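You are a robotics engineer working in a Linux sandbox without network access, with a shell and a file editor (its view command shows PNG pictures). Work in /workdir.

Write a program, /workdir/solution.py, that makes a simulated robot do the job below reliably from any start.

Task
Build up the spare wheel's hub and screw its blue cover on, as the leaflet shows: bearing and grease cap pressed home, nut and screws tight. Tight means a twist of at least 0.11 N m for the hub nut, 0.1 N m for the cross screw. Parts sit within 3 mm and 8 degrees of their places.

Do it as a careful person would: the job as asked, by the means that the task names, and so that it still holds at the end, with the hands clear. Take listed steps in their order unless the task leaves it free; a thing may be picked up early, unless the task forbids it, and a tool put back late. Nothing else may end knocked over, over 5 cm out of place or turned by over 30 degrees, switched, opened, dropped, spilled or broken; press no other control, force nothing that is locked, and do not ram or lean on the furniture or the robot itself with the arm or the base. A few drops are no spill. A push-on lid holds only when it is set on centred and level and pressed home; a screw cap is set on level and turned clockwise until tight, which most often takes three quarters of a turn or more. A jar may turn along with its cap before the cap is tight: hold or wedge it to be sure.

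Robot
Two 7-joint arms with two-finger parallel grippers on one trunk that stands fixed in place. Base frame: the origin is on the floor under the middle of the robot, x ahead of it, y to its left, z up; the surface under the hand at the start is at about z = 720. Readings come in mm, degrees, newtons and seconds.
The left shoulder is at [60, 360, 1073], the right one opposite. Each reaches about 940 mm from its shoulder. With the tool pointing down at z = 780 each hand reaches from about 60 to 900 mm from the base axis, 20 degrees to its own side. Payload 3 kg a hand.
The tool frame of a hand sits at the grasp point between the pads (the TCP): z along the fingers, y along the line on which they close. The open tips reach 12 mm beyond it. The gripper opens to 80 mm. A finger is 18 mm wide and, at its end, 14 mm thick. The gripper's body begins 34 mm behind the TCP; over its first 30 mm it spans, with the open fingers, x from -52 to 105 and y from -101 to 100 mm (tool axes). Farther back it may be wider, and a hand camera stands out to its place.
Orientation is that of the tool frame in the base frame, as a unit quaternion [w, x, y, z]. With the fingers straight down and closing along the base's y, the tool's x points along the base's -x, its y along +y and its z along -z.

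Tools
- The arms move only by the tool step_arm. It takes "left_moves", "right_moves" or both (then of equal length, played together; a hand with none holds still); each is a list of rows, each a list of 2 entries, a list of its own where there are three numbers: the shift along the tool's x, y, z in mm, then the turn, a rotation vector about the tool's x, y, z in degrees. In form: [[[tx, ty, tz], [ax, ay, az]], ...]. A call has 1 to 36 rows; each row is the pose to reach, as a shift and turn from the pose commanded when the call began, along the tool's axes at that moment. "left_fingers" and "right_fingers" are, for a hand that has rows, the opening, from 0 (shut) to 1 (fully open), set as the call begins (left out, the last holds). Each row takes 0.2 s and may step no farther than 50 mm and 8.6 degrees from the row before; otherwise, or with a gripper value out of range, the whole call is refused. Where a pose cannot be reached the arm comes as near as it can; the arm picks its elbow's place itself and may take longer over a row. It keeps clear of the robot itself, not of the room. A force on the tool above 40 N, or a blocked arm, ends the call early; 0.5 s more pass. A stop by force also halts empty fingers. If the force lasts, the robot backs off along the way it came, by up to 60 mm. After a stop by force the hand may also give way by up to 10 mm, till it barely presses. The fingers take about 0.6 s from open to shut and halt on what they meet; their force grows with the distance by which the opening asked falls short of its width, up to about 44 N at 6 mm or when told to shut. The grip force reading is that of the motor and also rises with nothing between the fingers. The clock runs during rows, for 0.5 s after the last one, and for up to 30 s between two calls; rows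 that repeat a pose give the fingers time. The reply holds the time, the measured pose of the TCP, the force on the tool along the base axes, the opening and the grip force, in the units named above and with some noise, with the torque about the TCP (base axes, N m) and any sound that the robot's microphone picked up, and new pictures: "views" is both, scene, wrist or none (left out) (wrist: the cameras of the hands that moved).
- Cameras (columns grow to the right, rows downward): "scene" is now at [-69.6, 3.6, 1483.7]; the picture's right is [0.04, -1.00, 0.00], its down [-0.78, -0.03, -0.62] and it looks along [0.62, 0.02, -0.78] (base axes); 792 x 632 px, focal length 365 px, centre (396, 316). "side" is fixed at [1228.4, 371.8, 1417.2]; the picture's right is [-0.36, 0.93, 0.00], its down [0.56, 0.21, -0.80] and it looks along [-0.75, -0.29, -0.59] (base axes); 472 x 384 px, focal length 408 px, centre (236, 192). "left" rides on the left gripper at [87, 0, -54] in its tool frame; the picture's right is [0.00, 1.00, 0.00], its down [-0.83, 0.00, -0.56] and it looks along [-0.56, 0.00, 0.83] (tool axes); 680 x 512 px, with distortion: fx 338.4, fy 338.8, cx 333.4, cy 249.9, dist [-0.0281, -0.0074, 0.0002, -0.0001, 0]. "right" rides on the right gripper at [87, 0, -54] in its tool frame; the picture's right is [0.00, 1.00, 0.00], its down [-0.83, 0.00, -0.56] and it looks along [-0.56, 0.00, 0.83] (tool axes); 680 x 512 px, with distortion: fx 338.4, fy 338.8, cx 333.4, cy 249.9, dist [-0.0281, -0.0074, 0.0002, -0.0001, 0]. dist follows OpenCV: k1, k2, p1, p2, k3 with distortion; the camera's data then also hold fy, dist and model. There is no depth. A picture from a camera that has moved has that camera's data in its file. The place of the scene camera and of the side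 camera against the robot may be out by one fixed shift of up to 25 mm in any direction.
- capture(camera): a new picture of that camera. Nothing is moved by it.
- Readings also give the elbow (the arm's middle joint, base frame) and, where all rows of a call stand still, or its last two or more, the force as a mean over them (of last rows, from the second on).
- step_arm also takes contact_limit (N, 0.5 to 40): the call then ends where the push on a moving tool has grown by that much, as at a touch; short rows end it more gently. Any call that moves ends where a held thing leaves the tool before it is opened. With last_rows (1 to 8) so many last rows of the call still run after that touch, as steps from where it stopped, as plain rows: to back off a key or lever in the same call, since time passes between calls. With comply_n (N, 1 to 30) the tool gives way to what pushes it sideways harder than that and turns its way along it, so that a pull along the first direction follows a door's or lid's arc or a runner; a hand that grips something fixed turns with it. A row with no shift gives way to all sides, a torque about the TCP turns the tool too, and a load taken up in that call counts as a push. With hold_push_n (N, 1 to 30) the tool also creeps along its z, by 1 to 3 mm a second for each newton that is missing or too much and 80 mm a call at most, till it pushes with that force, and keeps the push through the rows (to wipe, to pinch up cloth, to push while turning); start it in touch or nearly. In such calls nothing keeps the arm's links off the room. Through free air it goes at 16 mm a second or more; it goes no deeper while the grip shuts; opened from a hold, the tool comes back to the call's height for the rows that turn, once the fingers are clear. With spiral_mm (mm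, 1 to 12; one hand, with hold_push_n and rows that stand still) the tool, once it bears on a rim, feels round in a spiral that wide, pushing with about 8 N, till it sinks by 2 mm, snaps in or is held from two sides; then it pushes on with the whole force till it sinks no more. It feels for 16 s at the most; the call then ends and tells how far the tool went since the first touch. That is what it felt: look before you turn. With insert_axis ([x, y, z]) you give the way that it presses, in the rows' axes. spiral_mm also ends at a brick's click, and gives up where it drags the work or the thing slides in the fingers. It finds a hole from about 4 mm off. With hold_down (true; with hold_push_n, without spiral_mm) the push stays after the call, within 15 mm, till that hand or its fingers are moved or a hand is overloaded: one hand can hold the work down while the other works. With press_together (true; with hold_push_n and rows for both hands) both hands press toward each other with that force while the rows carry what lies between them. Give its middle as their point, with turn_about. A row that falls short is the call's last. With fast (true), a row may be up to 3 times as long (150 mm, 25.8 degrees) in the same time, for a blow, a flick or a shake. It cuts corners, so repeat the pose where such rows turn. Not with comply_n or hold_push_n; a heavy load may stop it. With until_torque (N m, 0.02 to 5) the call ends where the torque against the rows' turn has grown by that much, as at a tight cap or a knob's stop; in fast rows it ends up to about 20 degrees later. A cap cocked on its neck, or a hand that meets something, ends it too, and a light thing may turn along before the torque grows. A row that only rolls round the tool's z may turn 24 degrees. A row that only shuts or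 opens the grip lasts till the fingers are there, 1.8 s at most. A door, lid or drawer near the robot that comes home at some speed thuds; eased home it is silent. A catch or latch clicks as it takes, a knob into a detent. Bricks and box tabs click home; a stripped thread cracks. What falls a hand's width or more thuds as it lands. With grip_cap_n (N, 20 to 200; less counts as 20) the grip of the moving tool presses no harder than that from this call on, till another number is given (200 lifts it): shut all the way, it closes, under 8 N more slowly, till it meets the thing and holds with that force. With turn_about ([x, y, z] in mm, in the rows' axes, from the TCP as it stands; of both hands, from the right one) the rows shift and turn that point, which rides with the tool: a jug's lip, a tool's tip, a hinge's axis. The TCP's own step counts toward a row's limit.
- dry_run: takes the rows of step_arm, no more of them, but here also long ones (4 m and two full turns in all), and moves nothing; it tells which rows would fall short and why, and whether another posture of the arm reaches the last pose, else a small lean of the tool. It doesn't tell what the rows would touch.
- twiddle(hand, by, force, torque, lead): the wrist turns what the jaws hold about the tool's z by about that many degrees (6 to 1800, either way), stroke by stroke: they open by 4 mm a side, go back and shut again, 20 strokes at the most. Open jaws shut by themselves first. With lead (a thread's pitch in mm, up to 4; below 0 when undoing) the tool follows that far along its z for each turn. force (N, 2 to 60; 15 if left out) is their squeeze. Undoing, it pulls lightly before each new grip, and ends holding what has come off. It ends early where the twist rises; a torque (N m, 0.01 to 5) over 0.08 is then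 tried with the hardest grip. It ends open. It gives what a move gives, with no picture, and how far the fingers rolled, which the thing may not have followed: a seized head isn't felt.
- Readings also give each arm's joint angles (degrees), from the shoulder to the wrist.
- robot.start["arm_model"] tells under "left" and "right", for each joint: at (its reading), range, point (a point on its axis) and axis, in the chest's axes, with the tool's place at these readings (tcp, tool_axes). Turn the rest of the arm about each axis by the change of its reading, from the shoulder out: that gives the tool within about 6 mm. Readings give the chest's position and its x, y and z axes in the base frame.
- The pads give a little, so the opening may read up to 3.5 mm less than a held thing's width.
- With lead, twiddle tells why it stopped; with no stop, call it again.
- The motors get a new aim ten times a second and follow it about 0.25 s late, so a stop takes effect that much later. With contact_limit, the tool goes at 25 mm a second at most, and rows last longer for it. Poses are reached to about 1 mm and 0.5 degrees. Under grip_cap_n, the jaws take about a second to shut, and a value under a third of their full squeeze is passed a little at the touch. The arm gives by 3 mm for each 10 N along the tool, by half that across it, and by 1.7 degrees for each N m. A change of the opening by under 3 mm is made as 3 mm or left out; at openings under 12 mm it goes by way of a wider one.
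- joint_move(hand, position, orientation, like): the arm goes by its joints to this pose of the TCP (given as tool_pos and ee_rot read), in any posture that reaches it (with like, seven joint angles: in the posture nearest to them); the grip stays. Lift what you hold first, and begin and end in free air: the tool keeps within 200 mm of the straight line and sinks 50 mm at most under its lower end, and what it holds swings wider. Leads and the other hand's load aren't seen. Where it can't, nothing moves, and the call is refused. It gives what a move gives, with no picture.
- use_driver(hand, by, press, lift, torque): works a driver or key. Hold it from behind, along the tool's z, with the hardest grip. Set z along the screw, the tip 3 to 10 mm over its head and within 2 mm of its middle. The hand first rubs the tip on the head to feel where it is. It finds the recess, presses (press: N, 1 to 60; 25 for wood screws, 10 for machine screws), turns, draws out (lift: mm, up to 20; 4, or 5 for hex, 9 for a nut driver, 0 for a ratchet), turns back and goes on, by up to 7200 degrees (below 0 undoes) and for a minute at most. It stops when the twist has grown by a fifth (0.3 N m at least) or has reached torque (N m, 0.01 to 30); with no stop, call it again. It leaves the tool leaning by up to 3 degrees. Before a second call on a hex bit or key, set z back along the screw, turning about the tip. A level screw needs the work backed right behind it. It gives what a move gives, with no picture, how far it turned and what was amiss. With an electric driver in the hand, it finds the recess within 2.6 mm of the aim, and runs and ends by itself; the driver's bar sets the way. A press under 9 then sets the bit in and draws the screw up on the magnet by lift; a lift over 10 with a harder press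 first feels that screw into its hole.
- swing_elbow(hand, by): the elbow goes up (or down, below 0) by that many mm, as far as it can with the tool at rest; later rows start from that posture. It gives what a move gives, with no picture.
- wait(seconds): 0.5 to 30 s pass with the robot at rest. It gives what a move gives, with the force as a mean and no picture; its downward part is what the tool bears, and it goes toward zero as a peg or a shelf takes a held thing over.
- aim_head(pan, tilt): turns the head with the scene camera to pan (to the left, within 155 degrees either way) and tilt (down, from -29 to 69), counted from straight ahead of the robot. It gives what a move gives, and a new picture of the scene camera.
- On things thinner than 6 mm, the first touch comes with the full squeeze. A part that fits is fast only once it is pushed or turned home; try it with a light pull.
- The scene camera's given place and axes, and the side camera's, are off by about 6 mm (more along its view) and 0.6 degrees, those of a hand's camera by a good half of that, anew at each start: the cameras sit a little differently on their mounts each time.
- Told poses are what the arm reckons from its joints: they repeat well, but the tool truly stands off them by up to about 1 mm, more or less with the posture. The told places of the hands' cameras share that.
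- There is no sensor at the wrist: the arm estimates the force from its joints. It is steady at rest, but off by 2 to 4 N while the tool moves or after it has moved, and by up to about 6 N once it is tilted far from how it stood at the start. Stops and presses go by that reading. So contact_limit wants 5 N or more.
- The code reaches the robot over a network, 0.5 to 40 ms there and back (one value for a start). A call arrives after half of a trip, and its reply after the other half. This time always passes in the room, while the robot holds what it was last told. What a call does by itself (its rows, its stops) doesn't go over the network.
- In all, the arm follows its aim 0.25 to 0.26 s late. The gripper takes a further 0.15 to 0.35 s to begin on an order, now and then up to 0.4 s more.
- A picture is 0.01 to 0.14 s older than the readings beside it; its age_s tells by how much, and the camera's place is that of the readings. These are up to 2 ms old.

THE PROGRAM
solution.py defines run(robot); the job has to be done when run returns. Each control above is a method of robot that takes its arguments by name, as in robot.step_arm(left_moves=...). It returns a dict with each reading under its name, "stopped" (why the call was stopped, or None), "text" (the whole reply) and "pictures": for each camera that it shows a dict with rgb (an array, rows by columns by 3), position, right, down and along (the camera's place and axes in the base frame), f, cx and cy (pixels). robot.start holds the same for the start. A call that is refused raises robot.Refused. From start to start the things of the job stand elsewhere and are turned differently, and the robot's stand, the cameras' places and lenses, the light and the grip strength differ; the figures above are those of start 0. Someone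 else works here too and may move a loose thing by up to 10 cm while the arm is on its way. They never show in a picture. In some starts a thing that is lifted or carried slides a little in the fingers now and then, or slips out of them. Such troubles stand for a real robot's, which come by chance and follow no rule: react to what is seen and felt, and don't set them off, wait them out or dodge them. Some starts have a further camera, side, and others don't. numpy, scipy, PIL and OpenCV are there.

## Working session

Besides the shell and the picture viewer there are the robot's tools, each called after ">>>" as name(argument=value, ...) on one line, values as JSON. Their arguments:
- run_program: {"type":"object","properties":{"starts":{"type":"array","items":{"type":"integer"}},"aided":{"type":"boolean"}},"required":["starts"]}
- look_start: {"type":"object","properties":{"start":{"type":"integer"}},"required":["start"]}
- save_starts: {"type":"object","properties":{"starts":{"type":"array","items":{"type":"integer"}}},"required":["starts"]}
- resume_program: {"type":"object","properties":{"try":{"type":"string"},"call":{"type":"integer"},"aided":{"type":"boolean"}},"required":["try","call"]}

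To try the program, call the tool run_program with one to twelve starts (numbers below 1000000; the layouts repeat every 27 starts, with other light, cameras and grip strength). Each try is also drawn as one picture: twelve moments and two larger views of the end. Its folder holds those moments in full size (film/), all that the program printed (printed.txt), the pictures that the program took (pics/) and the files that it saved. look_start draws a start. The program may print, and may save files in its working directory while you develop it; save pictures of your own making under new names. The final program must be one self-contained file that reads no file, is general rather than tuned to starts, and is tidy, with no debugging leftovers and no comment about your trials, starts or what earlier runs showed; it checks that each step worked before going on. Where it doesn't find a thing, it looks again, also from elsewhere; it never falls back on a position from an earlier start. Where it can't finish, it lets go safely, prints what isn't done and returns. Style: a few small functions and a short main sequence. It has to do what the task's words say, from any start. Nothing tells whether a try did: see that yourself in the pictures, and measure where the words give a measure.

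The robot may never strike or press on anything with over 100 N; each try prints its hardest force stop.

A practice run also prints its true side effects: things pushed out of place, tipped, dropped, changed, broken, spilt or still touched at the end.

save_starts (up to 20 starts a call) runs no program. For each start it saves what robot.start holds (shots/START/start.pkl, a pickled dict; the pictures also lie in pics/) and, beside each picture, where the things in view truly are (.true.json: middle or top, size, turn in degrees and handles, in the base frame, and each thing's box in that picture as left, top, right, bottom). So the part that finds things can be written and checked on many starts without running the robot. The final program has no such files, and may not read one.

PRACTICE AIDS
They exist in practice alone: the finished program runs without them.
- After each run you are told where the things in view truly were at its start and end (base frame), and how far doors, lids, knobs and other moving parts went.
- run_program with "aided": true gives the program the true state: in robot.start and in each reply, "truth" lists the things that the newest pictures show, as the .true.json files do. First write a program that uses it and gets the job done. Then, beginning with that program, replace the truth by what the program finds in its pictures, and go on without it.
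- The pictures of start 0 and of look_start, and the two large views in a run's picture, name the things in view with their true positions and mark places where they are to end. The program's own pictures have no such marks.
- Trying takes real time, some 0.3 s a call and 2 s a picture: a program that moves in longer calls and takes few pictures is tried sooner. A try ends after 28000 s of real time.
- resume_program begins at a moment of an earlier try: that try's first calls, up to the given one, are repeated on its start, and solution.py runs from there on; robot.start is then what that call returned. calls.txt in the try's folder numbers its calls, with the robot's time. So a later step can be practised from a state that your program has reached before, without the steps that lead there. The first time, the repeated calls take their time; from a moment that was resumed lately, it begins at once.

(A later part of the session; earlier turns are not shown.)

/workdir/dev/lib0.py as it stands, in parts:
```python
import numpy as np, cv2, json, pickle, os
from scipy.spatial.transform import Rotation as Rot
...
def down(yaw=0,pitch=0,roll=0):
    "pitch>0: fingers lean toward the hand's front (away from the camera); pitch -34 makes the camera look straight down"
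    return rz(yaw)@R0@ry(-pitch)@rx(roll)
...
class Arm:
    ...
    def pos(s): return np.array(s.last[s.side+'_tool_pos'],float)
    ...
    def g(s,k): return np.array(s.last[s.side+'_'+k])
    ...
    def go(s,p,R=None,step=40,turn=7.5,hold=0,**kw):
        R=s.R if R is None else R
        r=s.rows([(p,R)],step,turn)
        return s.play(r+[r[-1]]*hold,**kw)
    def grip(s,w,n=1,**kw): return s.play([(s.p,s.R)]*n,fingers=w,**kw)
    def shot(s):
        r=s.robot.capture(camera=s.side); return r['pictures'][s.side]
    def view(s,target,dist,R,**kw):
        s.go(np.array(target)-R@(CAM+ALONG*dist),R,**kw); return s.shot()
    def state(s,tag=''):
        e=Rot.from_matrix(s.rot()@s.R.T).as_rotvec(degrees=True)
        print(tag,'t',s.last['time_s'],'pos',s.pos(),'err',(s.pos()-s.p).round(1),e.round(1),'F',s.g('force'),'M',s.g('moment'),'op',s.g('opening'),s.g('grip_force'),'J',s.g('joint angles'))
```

View /workdir/runs/003_start0/film.png

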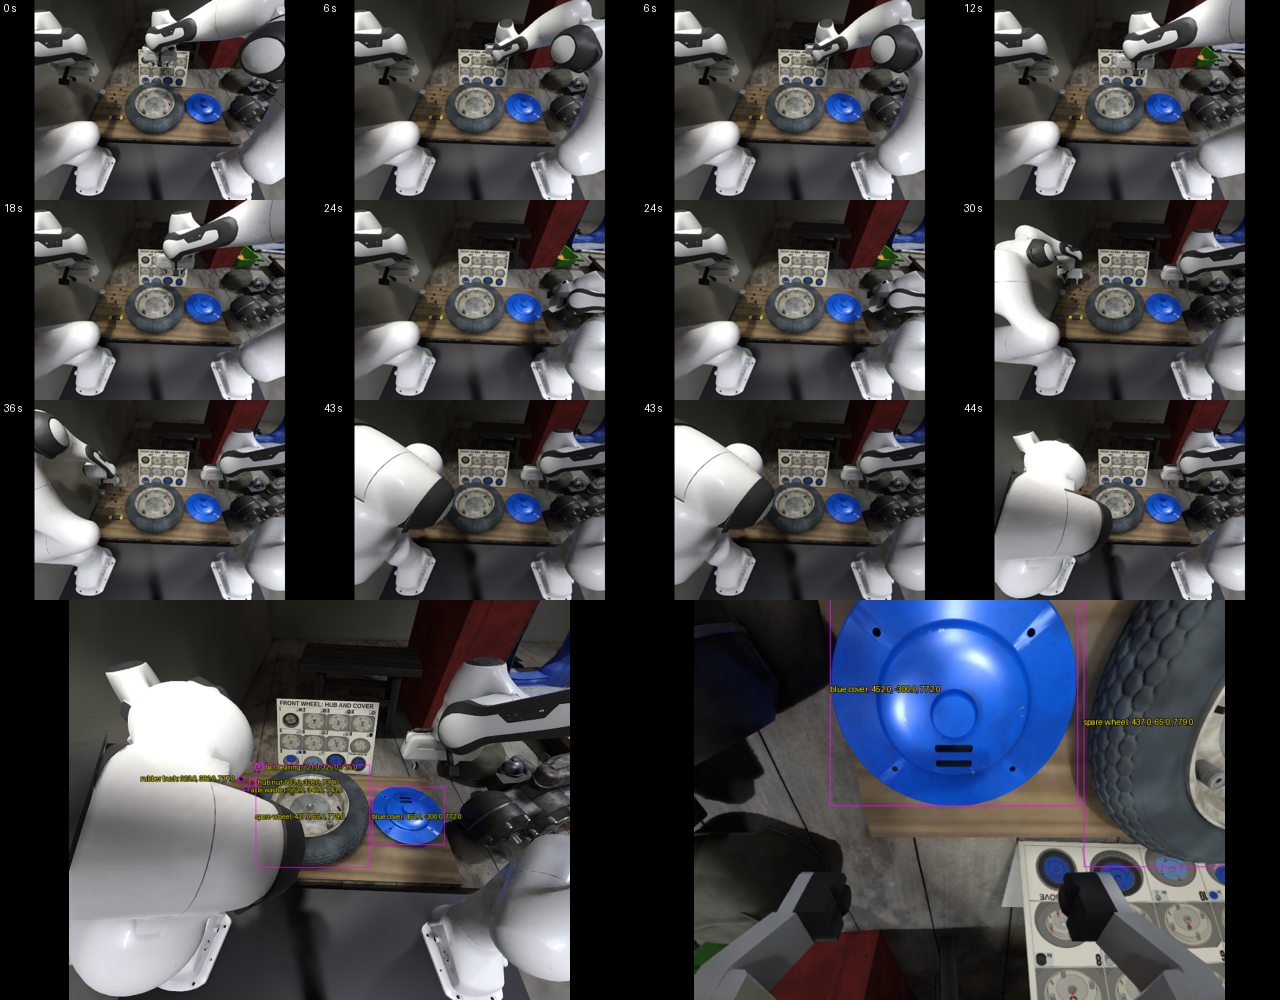

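```bash
cd /workdir; cat > dev/mont.py <<'E'
import sys,cv2,numpy as np
def mont(files,out,cols=3,rot=False,scale=1,crop=None,label=True):
    ims=[]
    for f in files:
        im=cv2.imread(f) if isinstance(f,str) else f
        if crop: im=im[crop[1]:crop[3],crop[0]:crop[2]]
        if rot: im=im[::-1,::-1]
        im=cv2.resize(np.ascontiguousarray(im),None,fx=scale,fy=scale,interpolation=cv2.INTER_CUBIC if scale>1 else cv2.INTER_AREA)
        if label and isinstance(f,str): cv2.putText(im,f.split('/')[-1][:-4],(3,14),0,.5,(0,255,255),1)
        ims.append(im)
    h=max(i.shape[0] for i in ims); w=max(i.shape[1] for i in ims)
    rows=(len(ims)+cols-1)//cols
    W=np.zeros((rows*h,cols*w,3),np.uint8)
    for k,im in enumerate(ims): W[k//cols*h:k//cols*h+im.shape[0],k%cols*w:k%cols*w+im.shape[1]]=im
    cv2.imwrite(out,W)
E
python3 -c "
import sys; sys.path.insert(0,'dev')
from mont import *
P='runs/003_start0/pics/'
mont([P+f'{i:03d}_right.png' for i in (3,5,8,10,12,14)],'v/a.png',3,True)
mont([P+f'{i:03d}_right.png' for i in (18,20,22,26,28,31)],'v/b.png',3,True)
mont([P+f'{i:03d}_left.png' for i in (34,37,39,41,43,46,48,50,53)],'v/c.png',3,True)
"
```

```text
(no output)
```

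View /workdir/v/a.png

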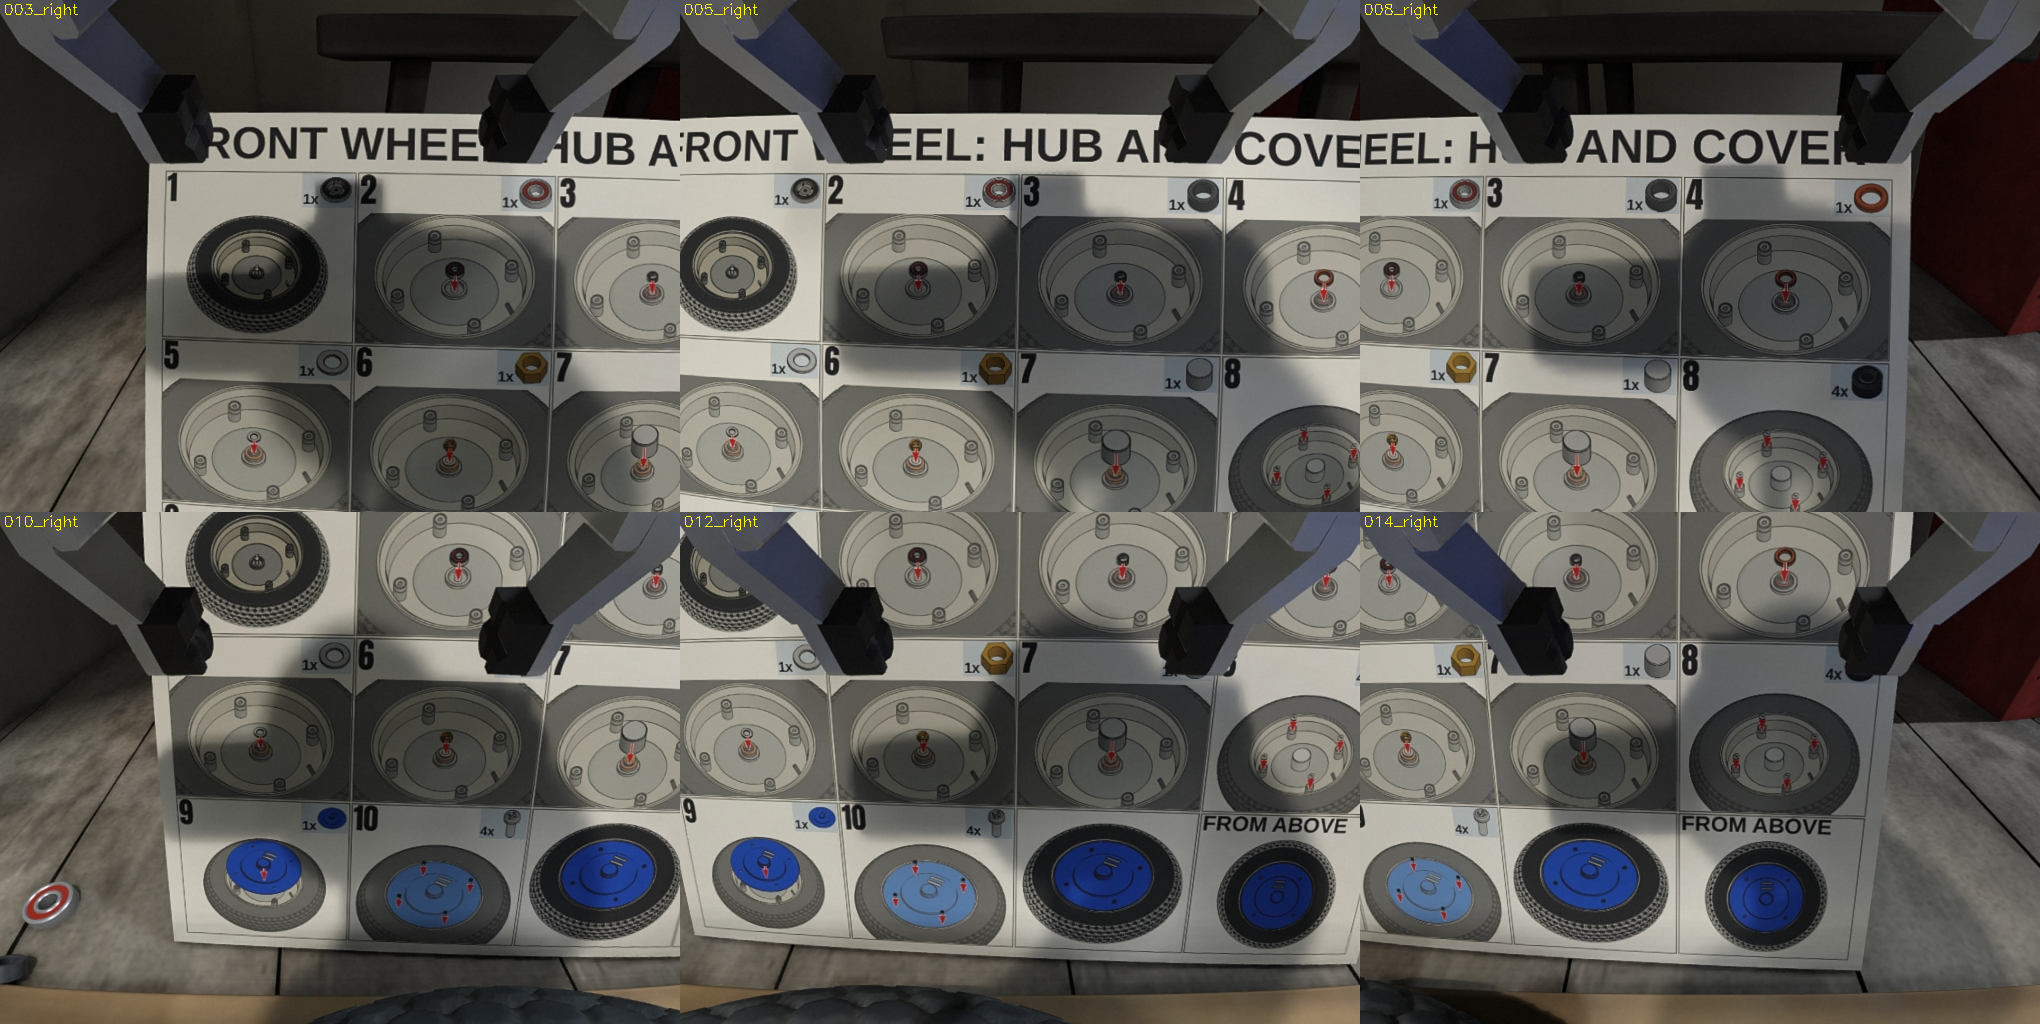

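View /workdir/v/b.png

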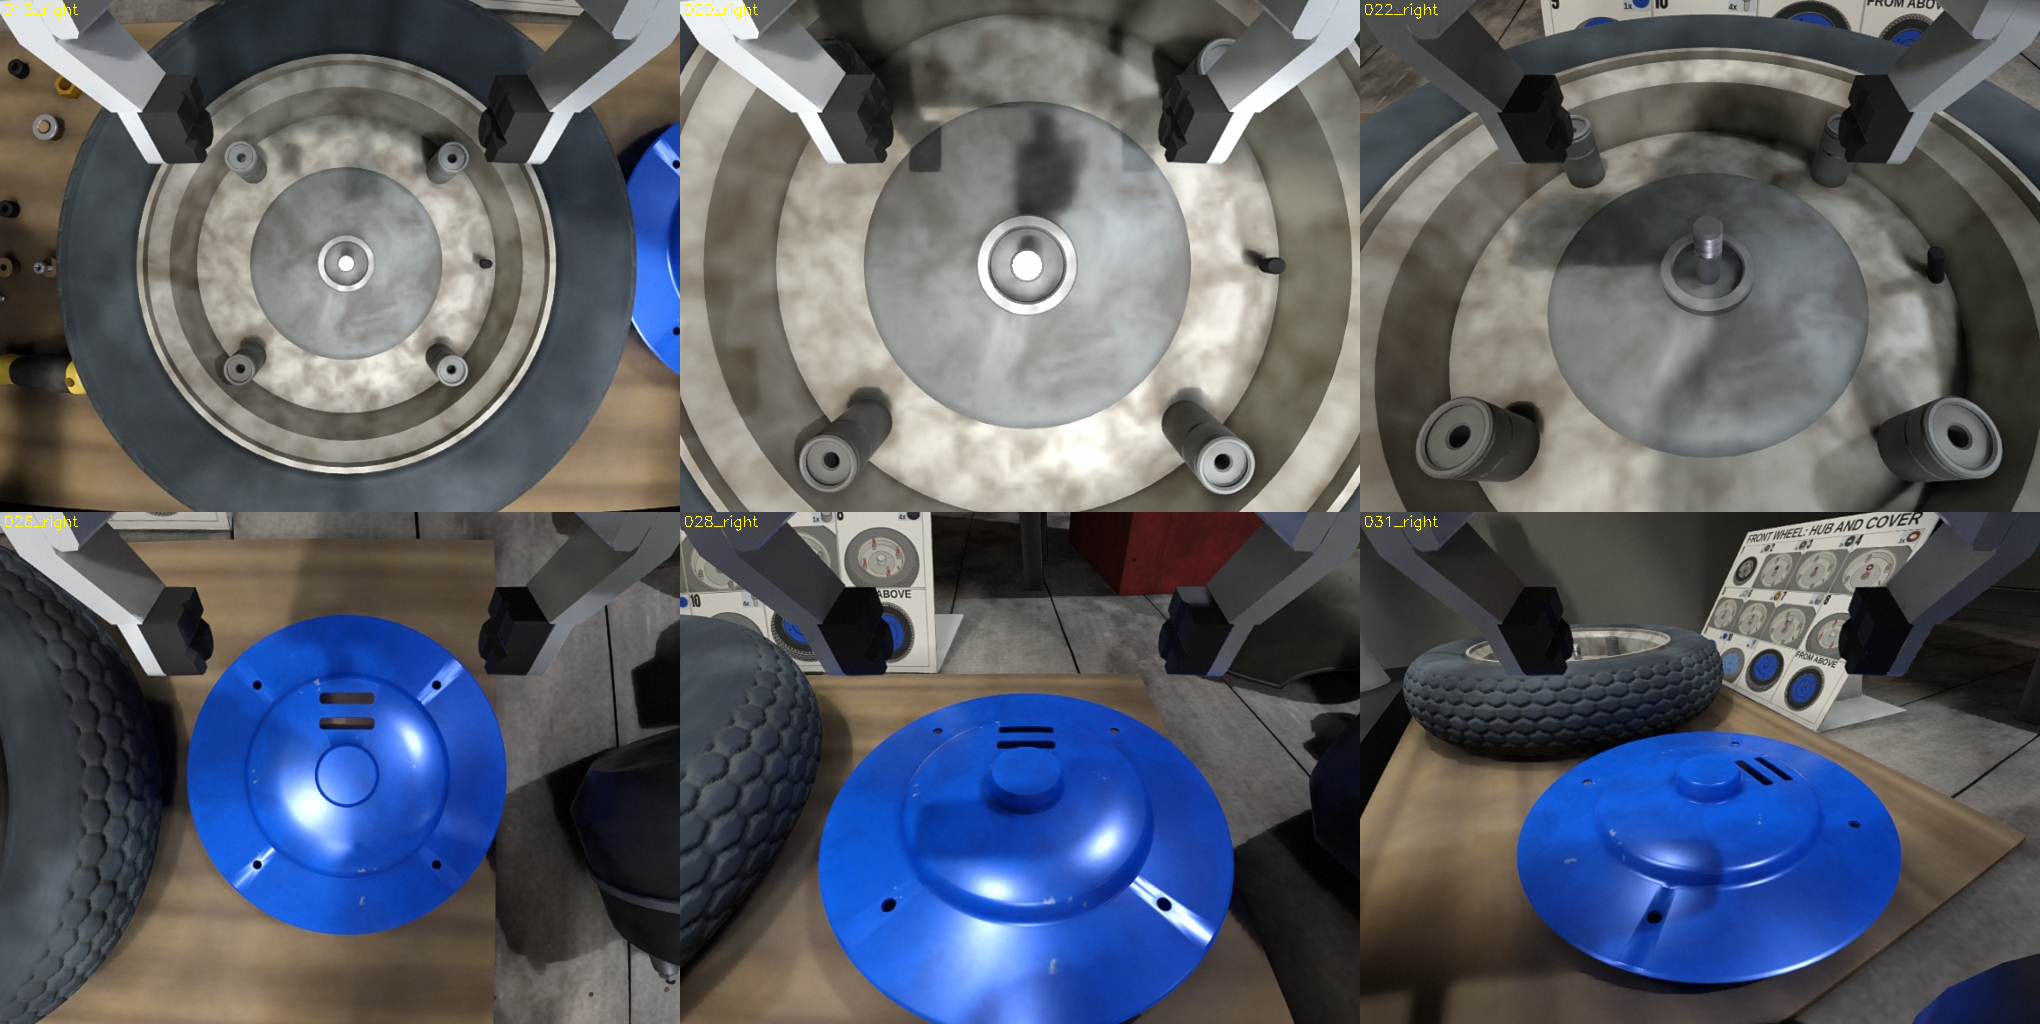

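View /workdir/v/c.png

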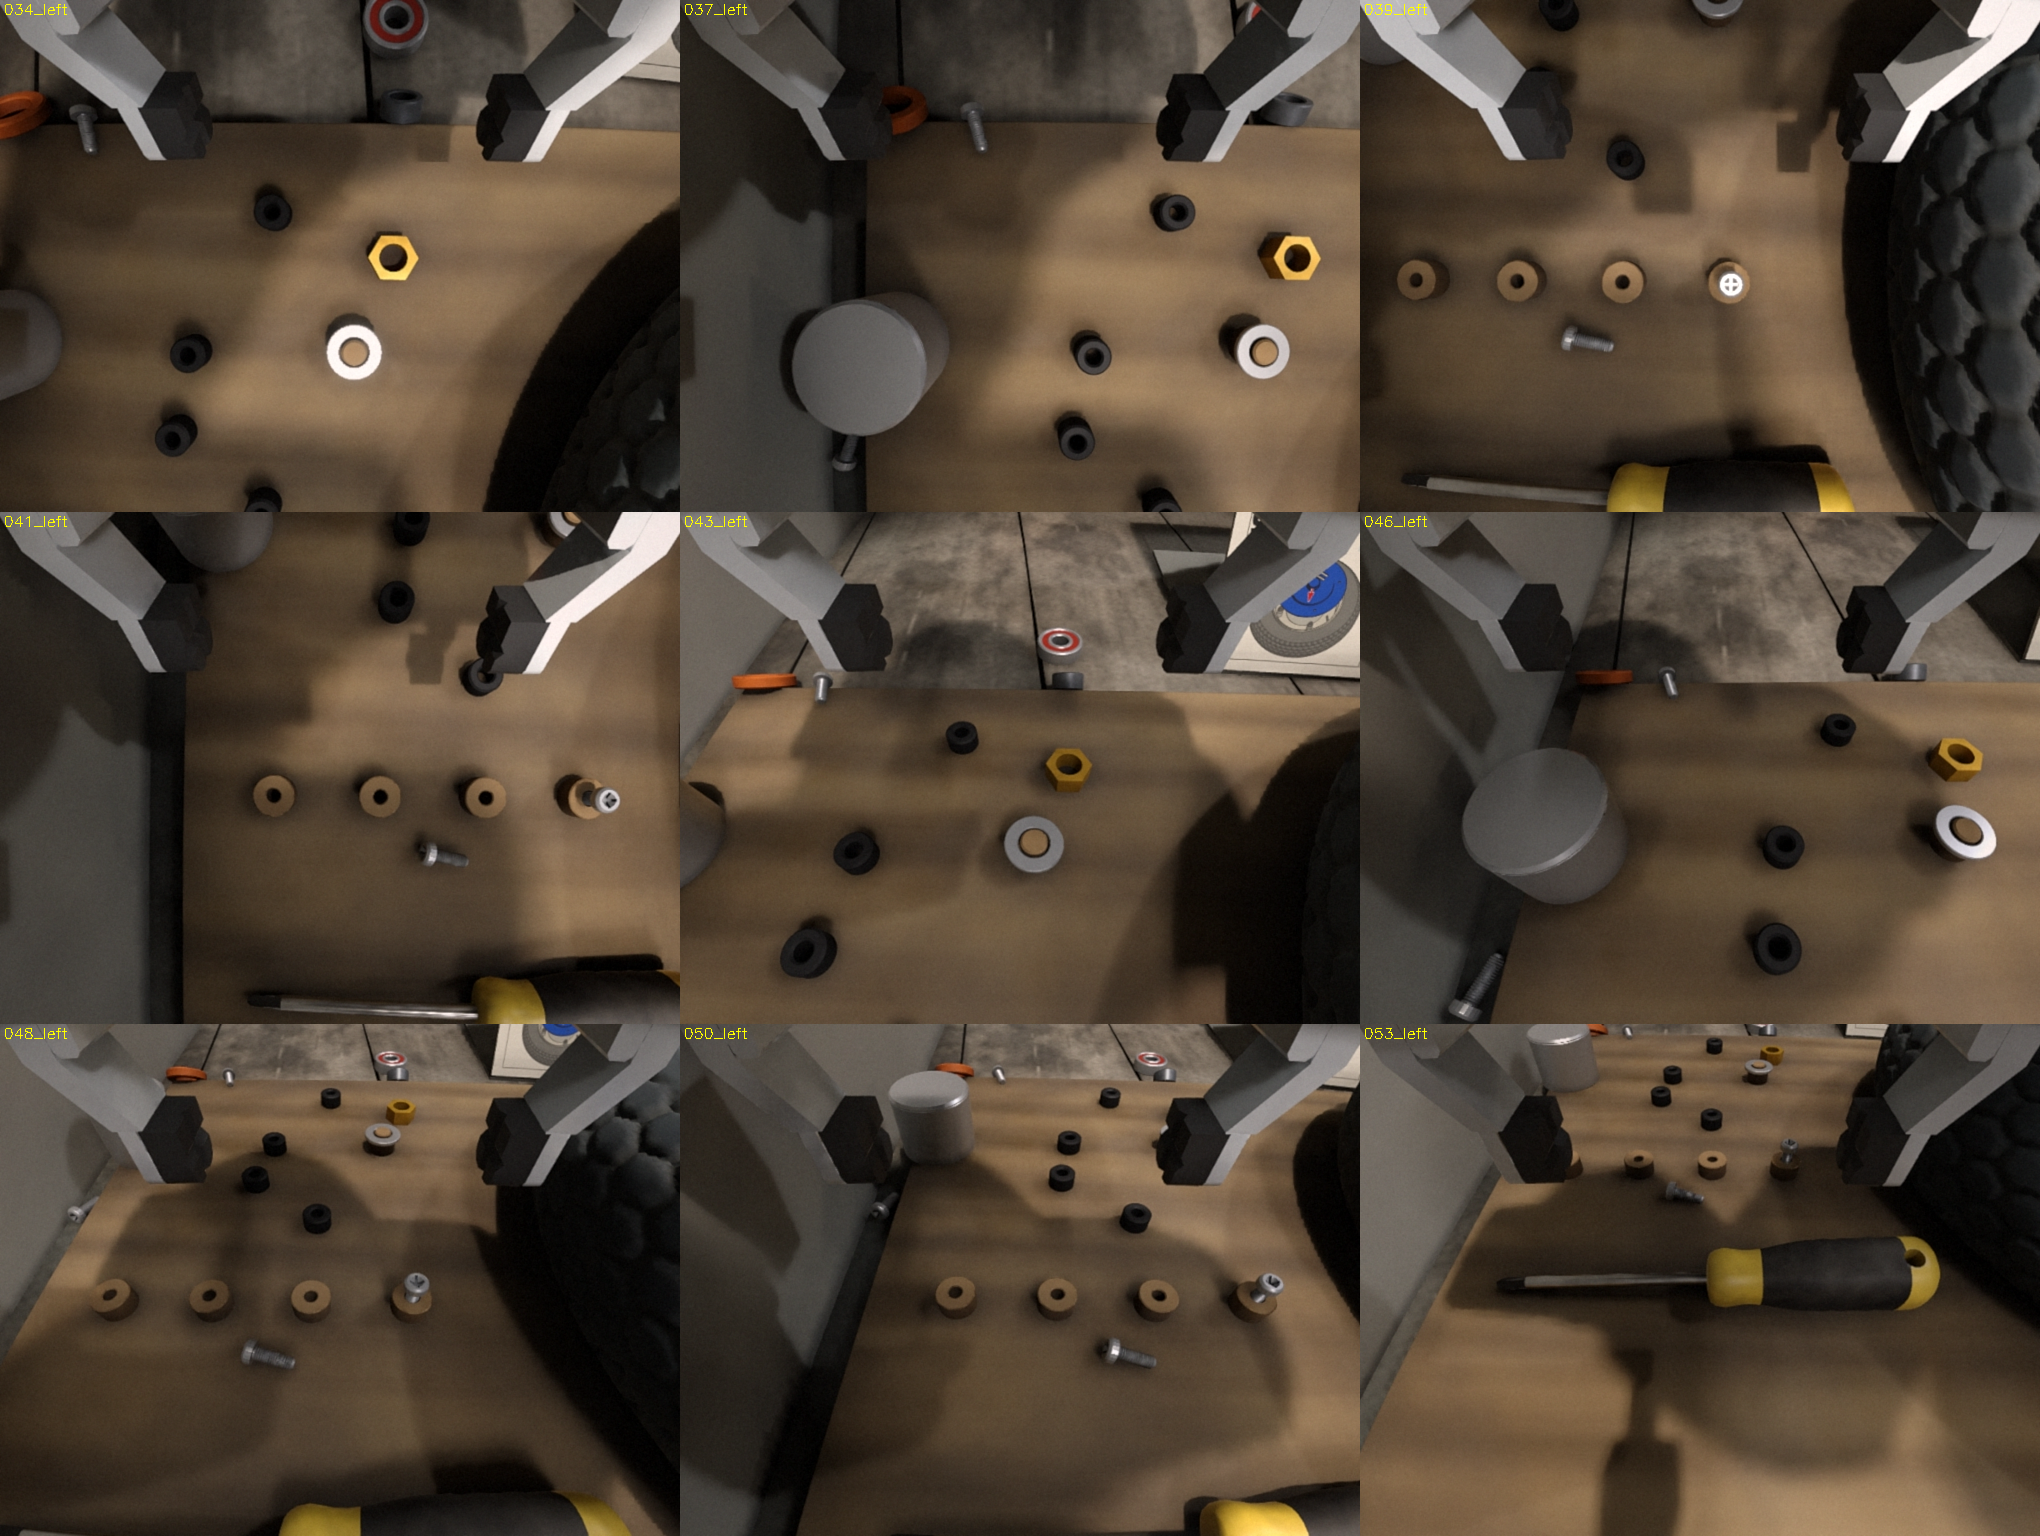

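```bash
cd /workdir; cat > dev/e2.py <<'E'
def lookR(along,tool_hint):
    "tool rotation whose camera looks along 'along', tool z as near the hint as may be"
    a=np.array(along,float); a/=np.linalg.norm(a)
    d=np.array(tool_hint,float); d-=a*(a@d); d/=np.linalg.norm(d)
    dn=-d; r=np.cross(dn,a)
    Ct=np.array([[0,1,0],[-.8266,0,-.5627],[-.5627,0,.8266]]).T
    return np.array([r,dn,a]).T@Ct.T
def run(robot):
    L=Arm(robot,'left'); R=Arm(robot,'right')
    R.go([480,-200,1050],down())
    P=np.array([520,150,1000.])
    L.go(P,down(0)); L.state()
    Q=down(90,50)
    R.go([480,-200,1000],Q)
    for yaw in (0,-45,-90,45,90):
        L.go(P,down(yaw)); L.state()
        R.view(P+[0,0,50],330,Q); R.state()
    L.go(P,down(90))
    R.view(P+[0,0,10],170,Q); R.state()
    L.grip(10,4); R.shot(); L.shot()
    L.grip(0,4); R.shot(); L.shot(); L.state()
    L.grip(80,4)
    L.go(P,down(45))
    R.shot()
    R.view(P+[0,0,50],330,Q); R.state()
    L.go(P,down(0))
    R.view(P+[0,0,0],215,down(90,45)); R.state()
E
cat dev/lib0.py dev/e2.py > solution.py
```

```text
(no output)
```

>>> run_program(starts=[0], aided=true)

```text
start 0: the program ran to its end; ended at 38 s after 35 calls; force stops 2, the hardest at 46 N; side effects: none; picture: runs/004_start0/film.png
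truly, at the start (base frame, mm): spacer middle [676.0, 323.0, 730.0], turned -28.0 degrees; dust seal middle [672.0, 513.0, 732.0], turned 8.0 degrees; axle washer middle [562.0, 345.0, 743.0], turned -90.0 degrees; rubber bush middle [559.0, 419.0, 737.0], turned -46.0 degrees; rubber bush middle [521.0, 426.0, 737.0], turned -29.0 degrees; rubber bush middle [487.0, 386.0, 737.0], turned -90.0 degrees; rubber bush middle [623.0, 382.0, 737.0], turned 146.0 degrees; blue cover middle [452.0, -300.0, 772.0], turned -90.0 degrees; ball bearing middle [721.0, 325.0, 725.0], turned 6.0 degrees; hub nut middle [603.0, 328.0, 737.0], turned 59.0 degrees; grease cap middle [562.0, 509.0, 751.0], turned -149.0 degrees; cross screw middle [510.0, 536.0, 724.0], turned 71.0 degrees; cross screw middle [662.0, 472.0, 734.0], turned 106.0 degrees; cross screw middle [404.0, 402.0, 736.0], turned -45.0 degrees; cross screw middle [432.0, 339.0, 743.0], turned -90.0 degrees; spare wheel middle [437.0, 65.0, 779.0], turned -90.0 degrees
truly, at the end (base frame, mm): spacer middle [676.0, 323.0, 730.0], turned -28.0 degrees; dust seal middle [672.0, 513.0, 732.0], turned 8.0 degrees; axle washer middle [562.0, 345.0, 743.0], turned -90.0 degrees; rubber bush middle [559.0, 419.0, 737.0], turned -46.0 degrees; rubber bush middle [521.0, 426.0, 737.0], turned -29.0 degrees; rubber bush middle [487.0, 386.0, 737.0], turned -90.0 degrees; rubber bush middle [623.0, 382.0, 737.0], turned 146.0 degrees; blue cover middle [452.0, -300.0, 772.0], turned -90.0 degrees; ball bearing middle [721.0, 325.0, 725.0], turned 6.0 degrees; hub nut middle [603.0, 328.0, 737.0], turned 59.0 degrees; grease cap middle [562.0, 509.0, 751.0], turned -149.0 degrees; cross screw middle [662.0, 472.0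, 734.0], turned 106.0 degrees; cross screw middle [404.0, 402.0, 736.0], turned -45.0 degrees; cross screw middle [432.0, 339.0, 743.0], turned -90.0 degrees; spare wheel middle [437.0, 65.0, 779.0], turned -90.0 degrees; wheel board middle [432.0, 45.0, 738.0], turned -90.0 degrees
.01] op 79.9 0.1 J [ 75.8 -16.6 -51.9 132.8  47.3  46.2 -97.7]
 t 12.0 pos [ 519.9  150.  1000.1] err [-0.1  0.   0.1] [-0.1  0.  -0.2] F [0.1 0.2 1.6] M [-0.05  0.02  0.02] op 79.9 0.1 J [ -1.3  -2.3  25.7 132.2   1.4  49.9 -21.7]
 t 12.7 pos [ 520.3  -81.1 1115. ] err [ 0.3 -0.1 -0. ] [0.  0.1 0.1] F [-2.4 -0.8 -1.2] M [ 0.22 -0.28  0.1 ] op 79.9 0.0 J [ 75.9 -16.6 -51.9 132.9  47.5  46.  -97.9]
 t 14.5 pos [ 520.1  150.1 1000.3] err [0.1 0.1 0.3] [-0.   0.2 -0.2] F [-0.4  0.4  0.4] M [-0.01  0.08  0.1 ] op 79.9 0.0 J [ 1.000e-01 -2.200e+00  2.430e+01  1.321e+02  1.200e+00  5.000e+01
 -6.660e+01]
 t 15.2 pos [ 520.3  -81.1 1115. ] err [ 0.3 -0.1 -0. ] [0.  0.1 0.1] F [-2.4 -0.9 -1.4] M [ 0.23 -0.28  0.11] op 79.9 0.0 J [ 75.9 -16.6 -51.9 132.9  47.5  46.  -97.9]
 t 19.3 pos [ 519.6  150.2 1000.4] err [-0.4  0.2  0.4] [ 0.2 -0.2  0.3] F [0.1 0.8 1.2] M [-0.12  0.06  0.08] op 79.9 0.1 J [ -1.4  -2.4  25.9 132.3   1.1  49.8  69.1]
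 t 20.1 pos [ 520.3  -81.1 1115. ] err [ 0.3 -0.1 -0. ] [0.  0.1 0.1] F [-2.4 -0.8 -1.2] M [ 0.22 -0.29  0.11] op 79.9 0.0 J [ 75.9 -16.6 -51.9 132.9  47.5  46.  -97.9]
 t 21.9 pos [ 519.6  149.6 1000.4] err [-0.4 -0.4  0.4] [-0.1 -0.1  0.2] F [ 0.  -0.4 -0.3] M [-0.05  0.16  0.1 ] op 79.9 0.0 J [ -2.   -2.4  26.4 132.3   1.5  49.7 113.6]
 t 22.6 pos [ 520.3  -81.1 1115. ] err [ 0.3 -0.1 -0. ] [0.  0.1 0.1] F [-2.3 -0.8 -1.3] M [ 0.22 -0.27  0.1 ] op 79.9 0.0 J [ 75.9 -16.6 -51.9 132.9  47.5  46.  -97.9]
 t 25.6 pos [ 520.3   77.1 1058.9] err [ 0.3 -1.1 -0.1] [0.  0.1 0.1] F [-1.  -0.4 -2.2] M [ 0.19 -0.11  0.2 ] op 79.9 0.1 J [  87.1   11.2  -52.1  119.9   76.9   47.2 -106.1]
 t 29.7 pos [ 520.2  149.7 1000.3] err [ 0.2 -0.3  0.3] [-0.1 -0.1  0. ] F [-0.5  0.8  0.6] M [-0.11  0.14  0.06] op 0.0 31.1 J [ -2.   -2.3  26.4 132.3   1.4  49.7 113.5]
STOP stopped in row 2 (right hand): the force on the tool passed its limit at 46 N (the readings are from after the stop) (hand on the other arm); the commanded pose is now the measured one
 t 34.3 pos [ 505.    82.5 1061.4] err [0. 0. 0.] [0. 0. 0.] F [-3.   0.5 -0.5] M [ 0.17 -0.05 -0.11] op 79.9 0.1 J [  89.4    7.9  -50.9  122.7   77.6   41.  -102.8]
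STOP stopped in row 7 (right hand): the force on the tool passed its limit at 41 N (the readings are from after the stop); the commanded pose is now the measured one
 t 37.8 pos [ 502.6   43.  1058.6] err [-17.4   4.5  -4.9] [ 0.1 -0.5 -4.4] F [-1.  -1.3 -1.2] M [ 0.15 -0.31  0.18] op 79.9 0.1 J [ 89.4   1.3 -51.4 127.8  65.4  35.8 -97.9]
```

```bash
cd /workdir; d=$(ls -d runs/* | tail -1); echo $d; cut -c1-150 $d/printed.txt; python3 -c "
import sys,glob; sys.path.insert(0,'dev')
from mont import *
f=sorted(glob.glob('$d/pics/*.png'))[4:]
mont(f,'v/a.png',4,True,.75)
"
```

```text
runs/004_start0
 t 4.4 pos [519.7 149.8 999.9] err [-0.3 -0.2 -0.1] [ 0.1  0.  -0.1] F [-0.6 -0.4  0.3] M [-0.13  0.16 -0.03] op 79.9 0.0 J [ -2.8  -2.3  27.3 132.3  
 t 8.5 pos [ 519.7  149.6 1000. ] err [-0.3 -0.4  0. ] [0. 0. 0.] F [ 1.  -0.3  0.4] M [-0.05  0.3  -0.02] op 79.9 0.1 J [ -2.8  -2.3  27.3 132.3   1.
 t 10.0 pos [ 520.4  -81.8 1114.9] err [ 0.4 -0.8 -0.1] [-0.1  0.1  0.1] F [-2.7 -0.5 -1.2] M [ 0.16 -0.33  0.01] op 79.9 0.1 J [ 75.8 -16.6 -51.9 132
 t 12.0 pos [ 519.9  150.  1000.1] err [-0.1  0.   0.1] [-0.1  0.  -0.2] F [0.1 0.2 1.6] M [-0.05  0.02  0.02] op 79.9 0.1 J [ -1.3  -2.3  25.7 132.2 
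 t 12.7 pos [ 520.3  -81.1 1115. ] err [ 0.3 -0.1 -0. ] [0.  0.1 0.1] F [-2.4 -0.8 -1.2] M [ 0.22 -0.28  0.1 ] op 79.9 0.0 J [ 75.9 -16.6 -51.9 132.9 
 t 14.5 pos [ 520.1  150.1 1000.3] err [0.1 0.1 0.3] [-0.   0.2 -0.2] F [-0.4  0.4  0.4] M [-0.01  0.08  0.1 ] op 79.9 0.0 J [ 1.000e-01 -2.200e+00  2
 -6.660e+01]
 t 15.2 pos [ 520.3  -81.1 1115. ] err [ 0.3 -0.1 -0. ] [0.  0.1 0.1] F [-2.4 -0.9 -1.4] M [ 0.23 -0.28  0.11] op 79.9 0.0 J [ 75.9 -16.6 -51.9 132.9 
 t 19.3 pos [ 519.6  150.2 1000.4] err [-0.4  0.2  0.4] [ 0.2 -0.2  0.3] F [0.1 0.8 1.2] M [-0.12  0.06  0.08] op 79.9 0.1 J [ -1.4  -2.4  25.9 132.3 
 t 20.1 pos [ 520.3  -81.1 1115. ] err [ 0.3 -0.1 -0. ] [0.  0.1 0.1] F [-2.4 -0.8 -1.2] M [ 0.22 -0.29  0.11] op 79.9 0.0 J [ 75.9 -16.6 -51.9 132.9 
 t 21.9 pos [ 519.6  149.6 1000.4] err [-0.4 -0.4  0.4] [-0.1 -0.1  0.2] F [ 0.  -0.4 -0.3] M [-0.05  0.16  0.1 ] op 79.9 0.0 J [ -2.   -2.4  26.4 132
 t 22.6 pos [ 520.3  -81.1 1115. ] err [ 0.3 -0.1 -0. ] [0.  0.1 0.1] F [-2.3 -0.8 -1.3] M [ 0.22 -0.27  0.1 ] op 79.9 0.0 J [ 75.9 -16.6 -51.9 132.9 
 t 25.6 pos [ 520.3   77.1 1058.9] err [ 0.3 -1.1 -0.1] [0.  0.1 0.1] F [-1.  -0.4 -2.2] M [ 0.19 -0.11  0.2 ] op 79.9 0.1 J [  87.1   11.2  -52.1  11
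 t 29.7 pos [ 520.2  149.7 1000.3] err [ 0.2 -0.3  0.3] [-0.1 -0.1  0. ] F [-0.5  0.8  0.6] M [-0.11  0.14  0.06] op 0.0 31.1 J [ -2.   -2.3  26.4 132
STOP stopped in row 2 (right hand): the force on the tool passed its limit at 46 N (the readings are from after the stop) (hand on the other arm); the
 t 34.3 pos [ 505.    82.5 1061.4] err [0. 0. 0.] [0. 0. 0.] F [-3.   0.5 -0.5] M [ 0.17 -0.05 -0.11] op 79.9 0.1 J [  89.4    7.9  -50.9  122.7   77.
STOP stopped in row 7 (right hand): the force on the tool passed its limit at 41 N (the readings are from after the stop); the commanded pose is now t
 t 37.8 pos [ 502.6   43.  1058.6] err [-17.4   4.5  -4.9] [ 0.1 -0.5 -4.4] F [-1.  -1.3 -1.2] M [ 0.15 -0.31  0.18] op 79.9 0.1 J [ 89.4   1.3 -51.4 
```

View /workdir/v/a.png

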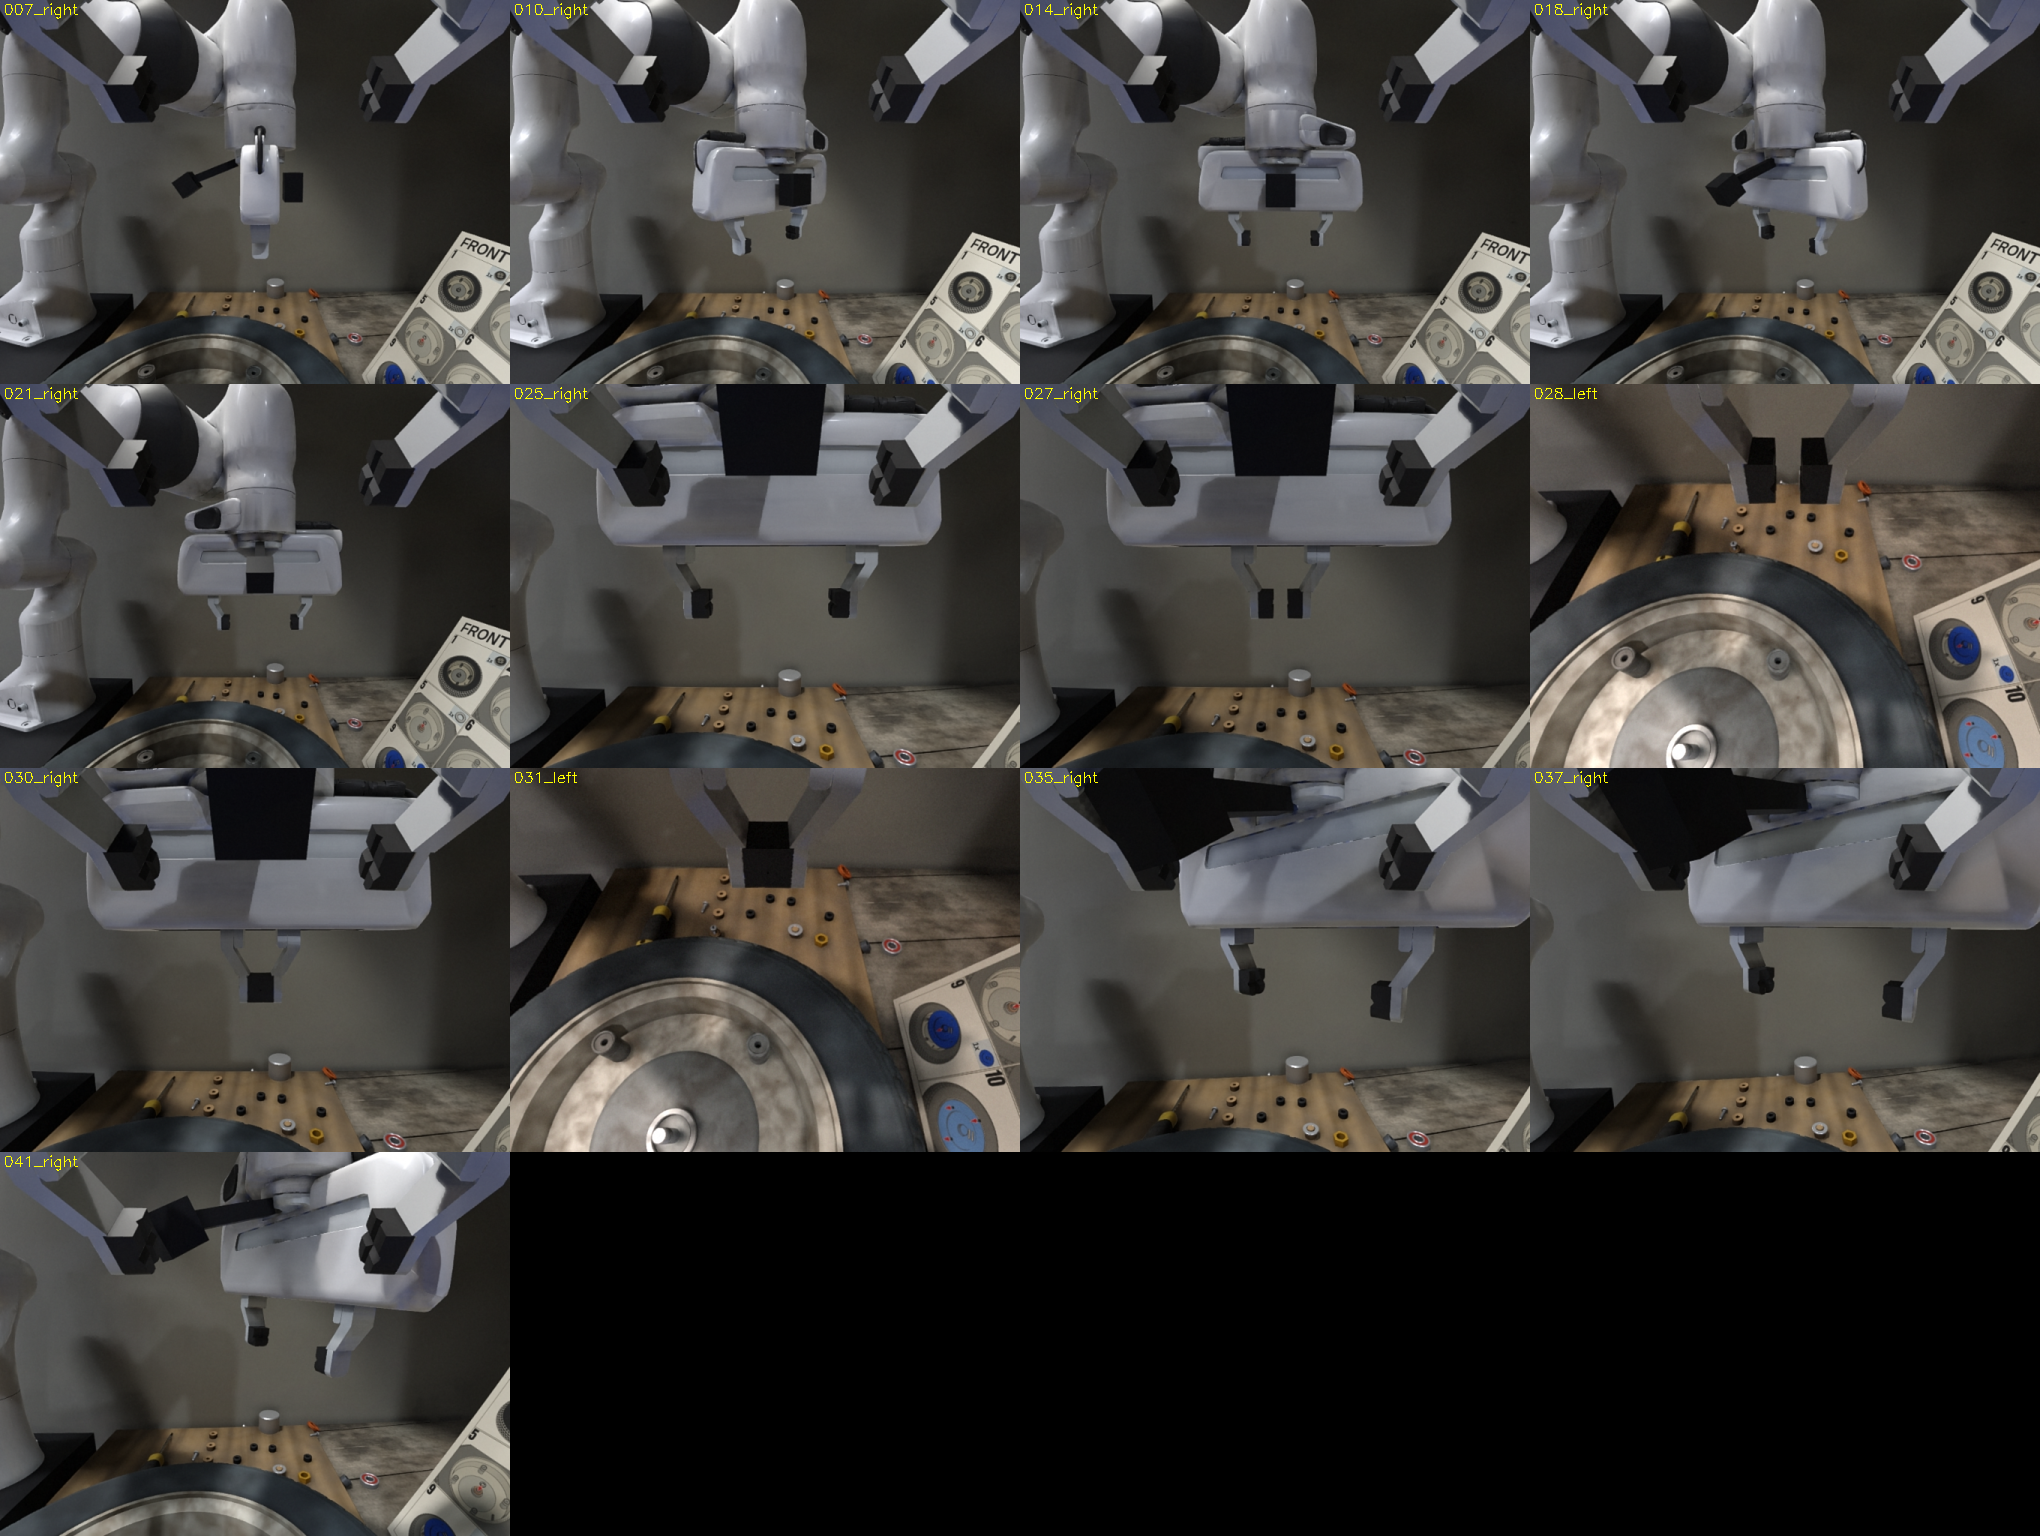

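```bash
cd /workdir; sed -i 's/^import numpy as np, cv2, json, pickle, os/import numpy as np, cv2, json, pickle, os\nnp.set_printoptions(suppress=True,precision=2,linewidth=200)/; s/print(.STOP.,s.last\[.stopped.\])/print("STOP",s.last["stopped"][:110])/' dev/lib0.py; cat > dev/e3.py <<'E'
def run(robot):
    L=Arm(robot,'left'); R=Arm(robot,'right')
    R.go([450,-300,1050],down())
    def probe(tag,p,Q,d,far):
        L.go(p,Q,hold=2)
        f0=L.g('force')
        L.go(np.array(p)+np.array(d)*far,Q,step=3,contact_limit=6)
        txt=L.last['text']
        a=L.pos(); f=L.g('force')-f0
        L.go(a-np.array(d)*3,Q,hold=2)
        L.go(L.p+np.array(d)*8,Q,step=.3,contact_limit=5)
        print('P',tag,'first',a,f,'second',L.pos(),L.g('force')-f0,L.g('moment'),L.g('joint angles'))
        L.go(p,Q)
        return txt
    L.go([550,400,950],down(90),fingers=20)
    for t in (0,10,15,20,25,30,35,40,45,55):
        txt=probe(f'wall -x tilt {t}',[550,470,900],down(90,t),[0,1,0],80)
    print(txt)
    L.go([550,400,950],down(90))
    L.go([550,400,950],down(0))
    L.go([550,400,950],down(-90))
    for t in (0,20,40,50,60,70):
        probe(f'wall +x tilt {t}',[550,430+t*.7,900],down(-90,-t),[0,1,0],80)
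    L.go([550,400,950],down(-90))
    L.go([550,400,950],down(0))
    L.go([740,400,850],down(0))
    for t in (0,10,20,25,30,35,-10,-20,-30,-40):
        probe(f'table pitch {t}',[780,420,775],down(0,t),[0,0,-1],55)
    L.go([550,400,950],down(0))
E
cat dev/lib0.py dev/e3.py > solution.py; cat > dev/p.sh <<'E'
#!/bin/bash
# print the last run's output
d=$(ls -d /workdir/runs/* | tail -1); echo $d; cat $d/printed.txt
E
chmod +x dev/p.sh
```

```text
(no output)
```

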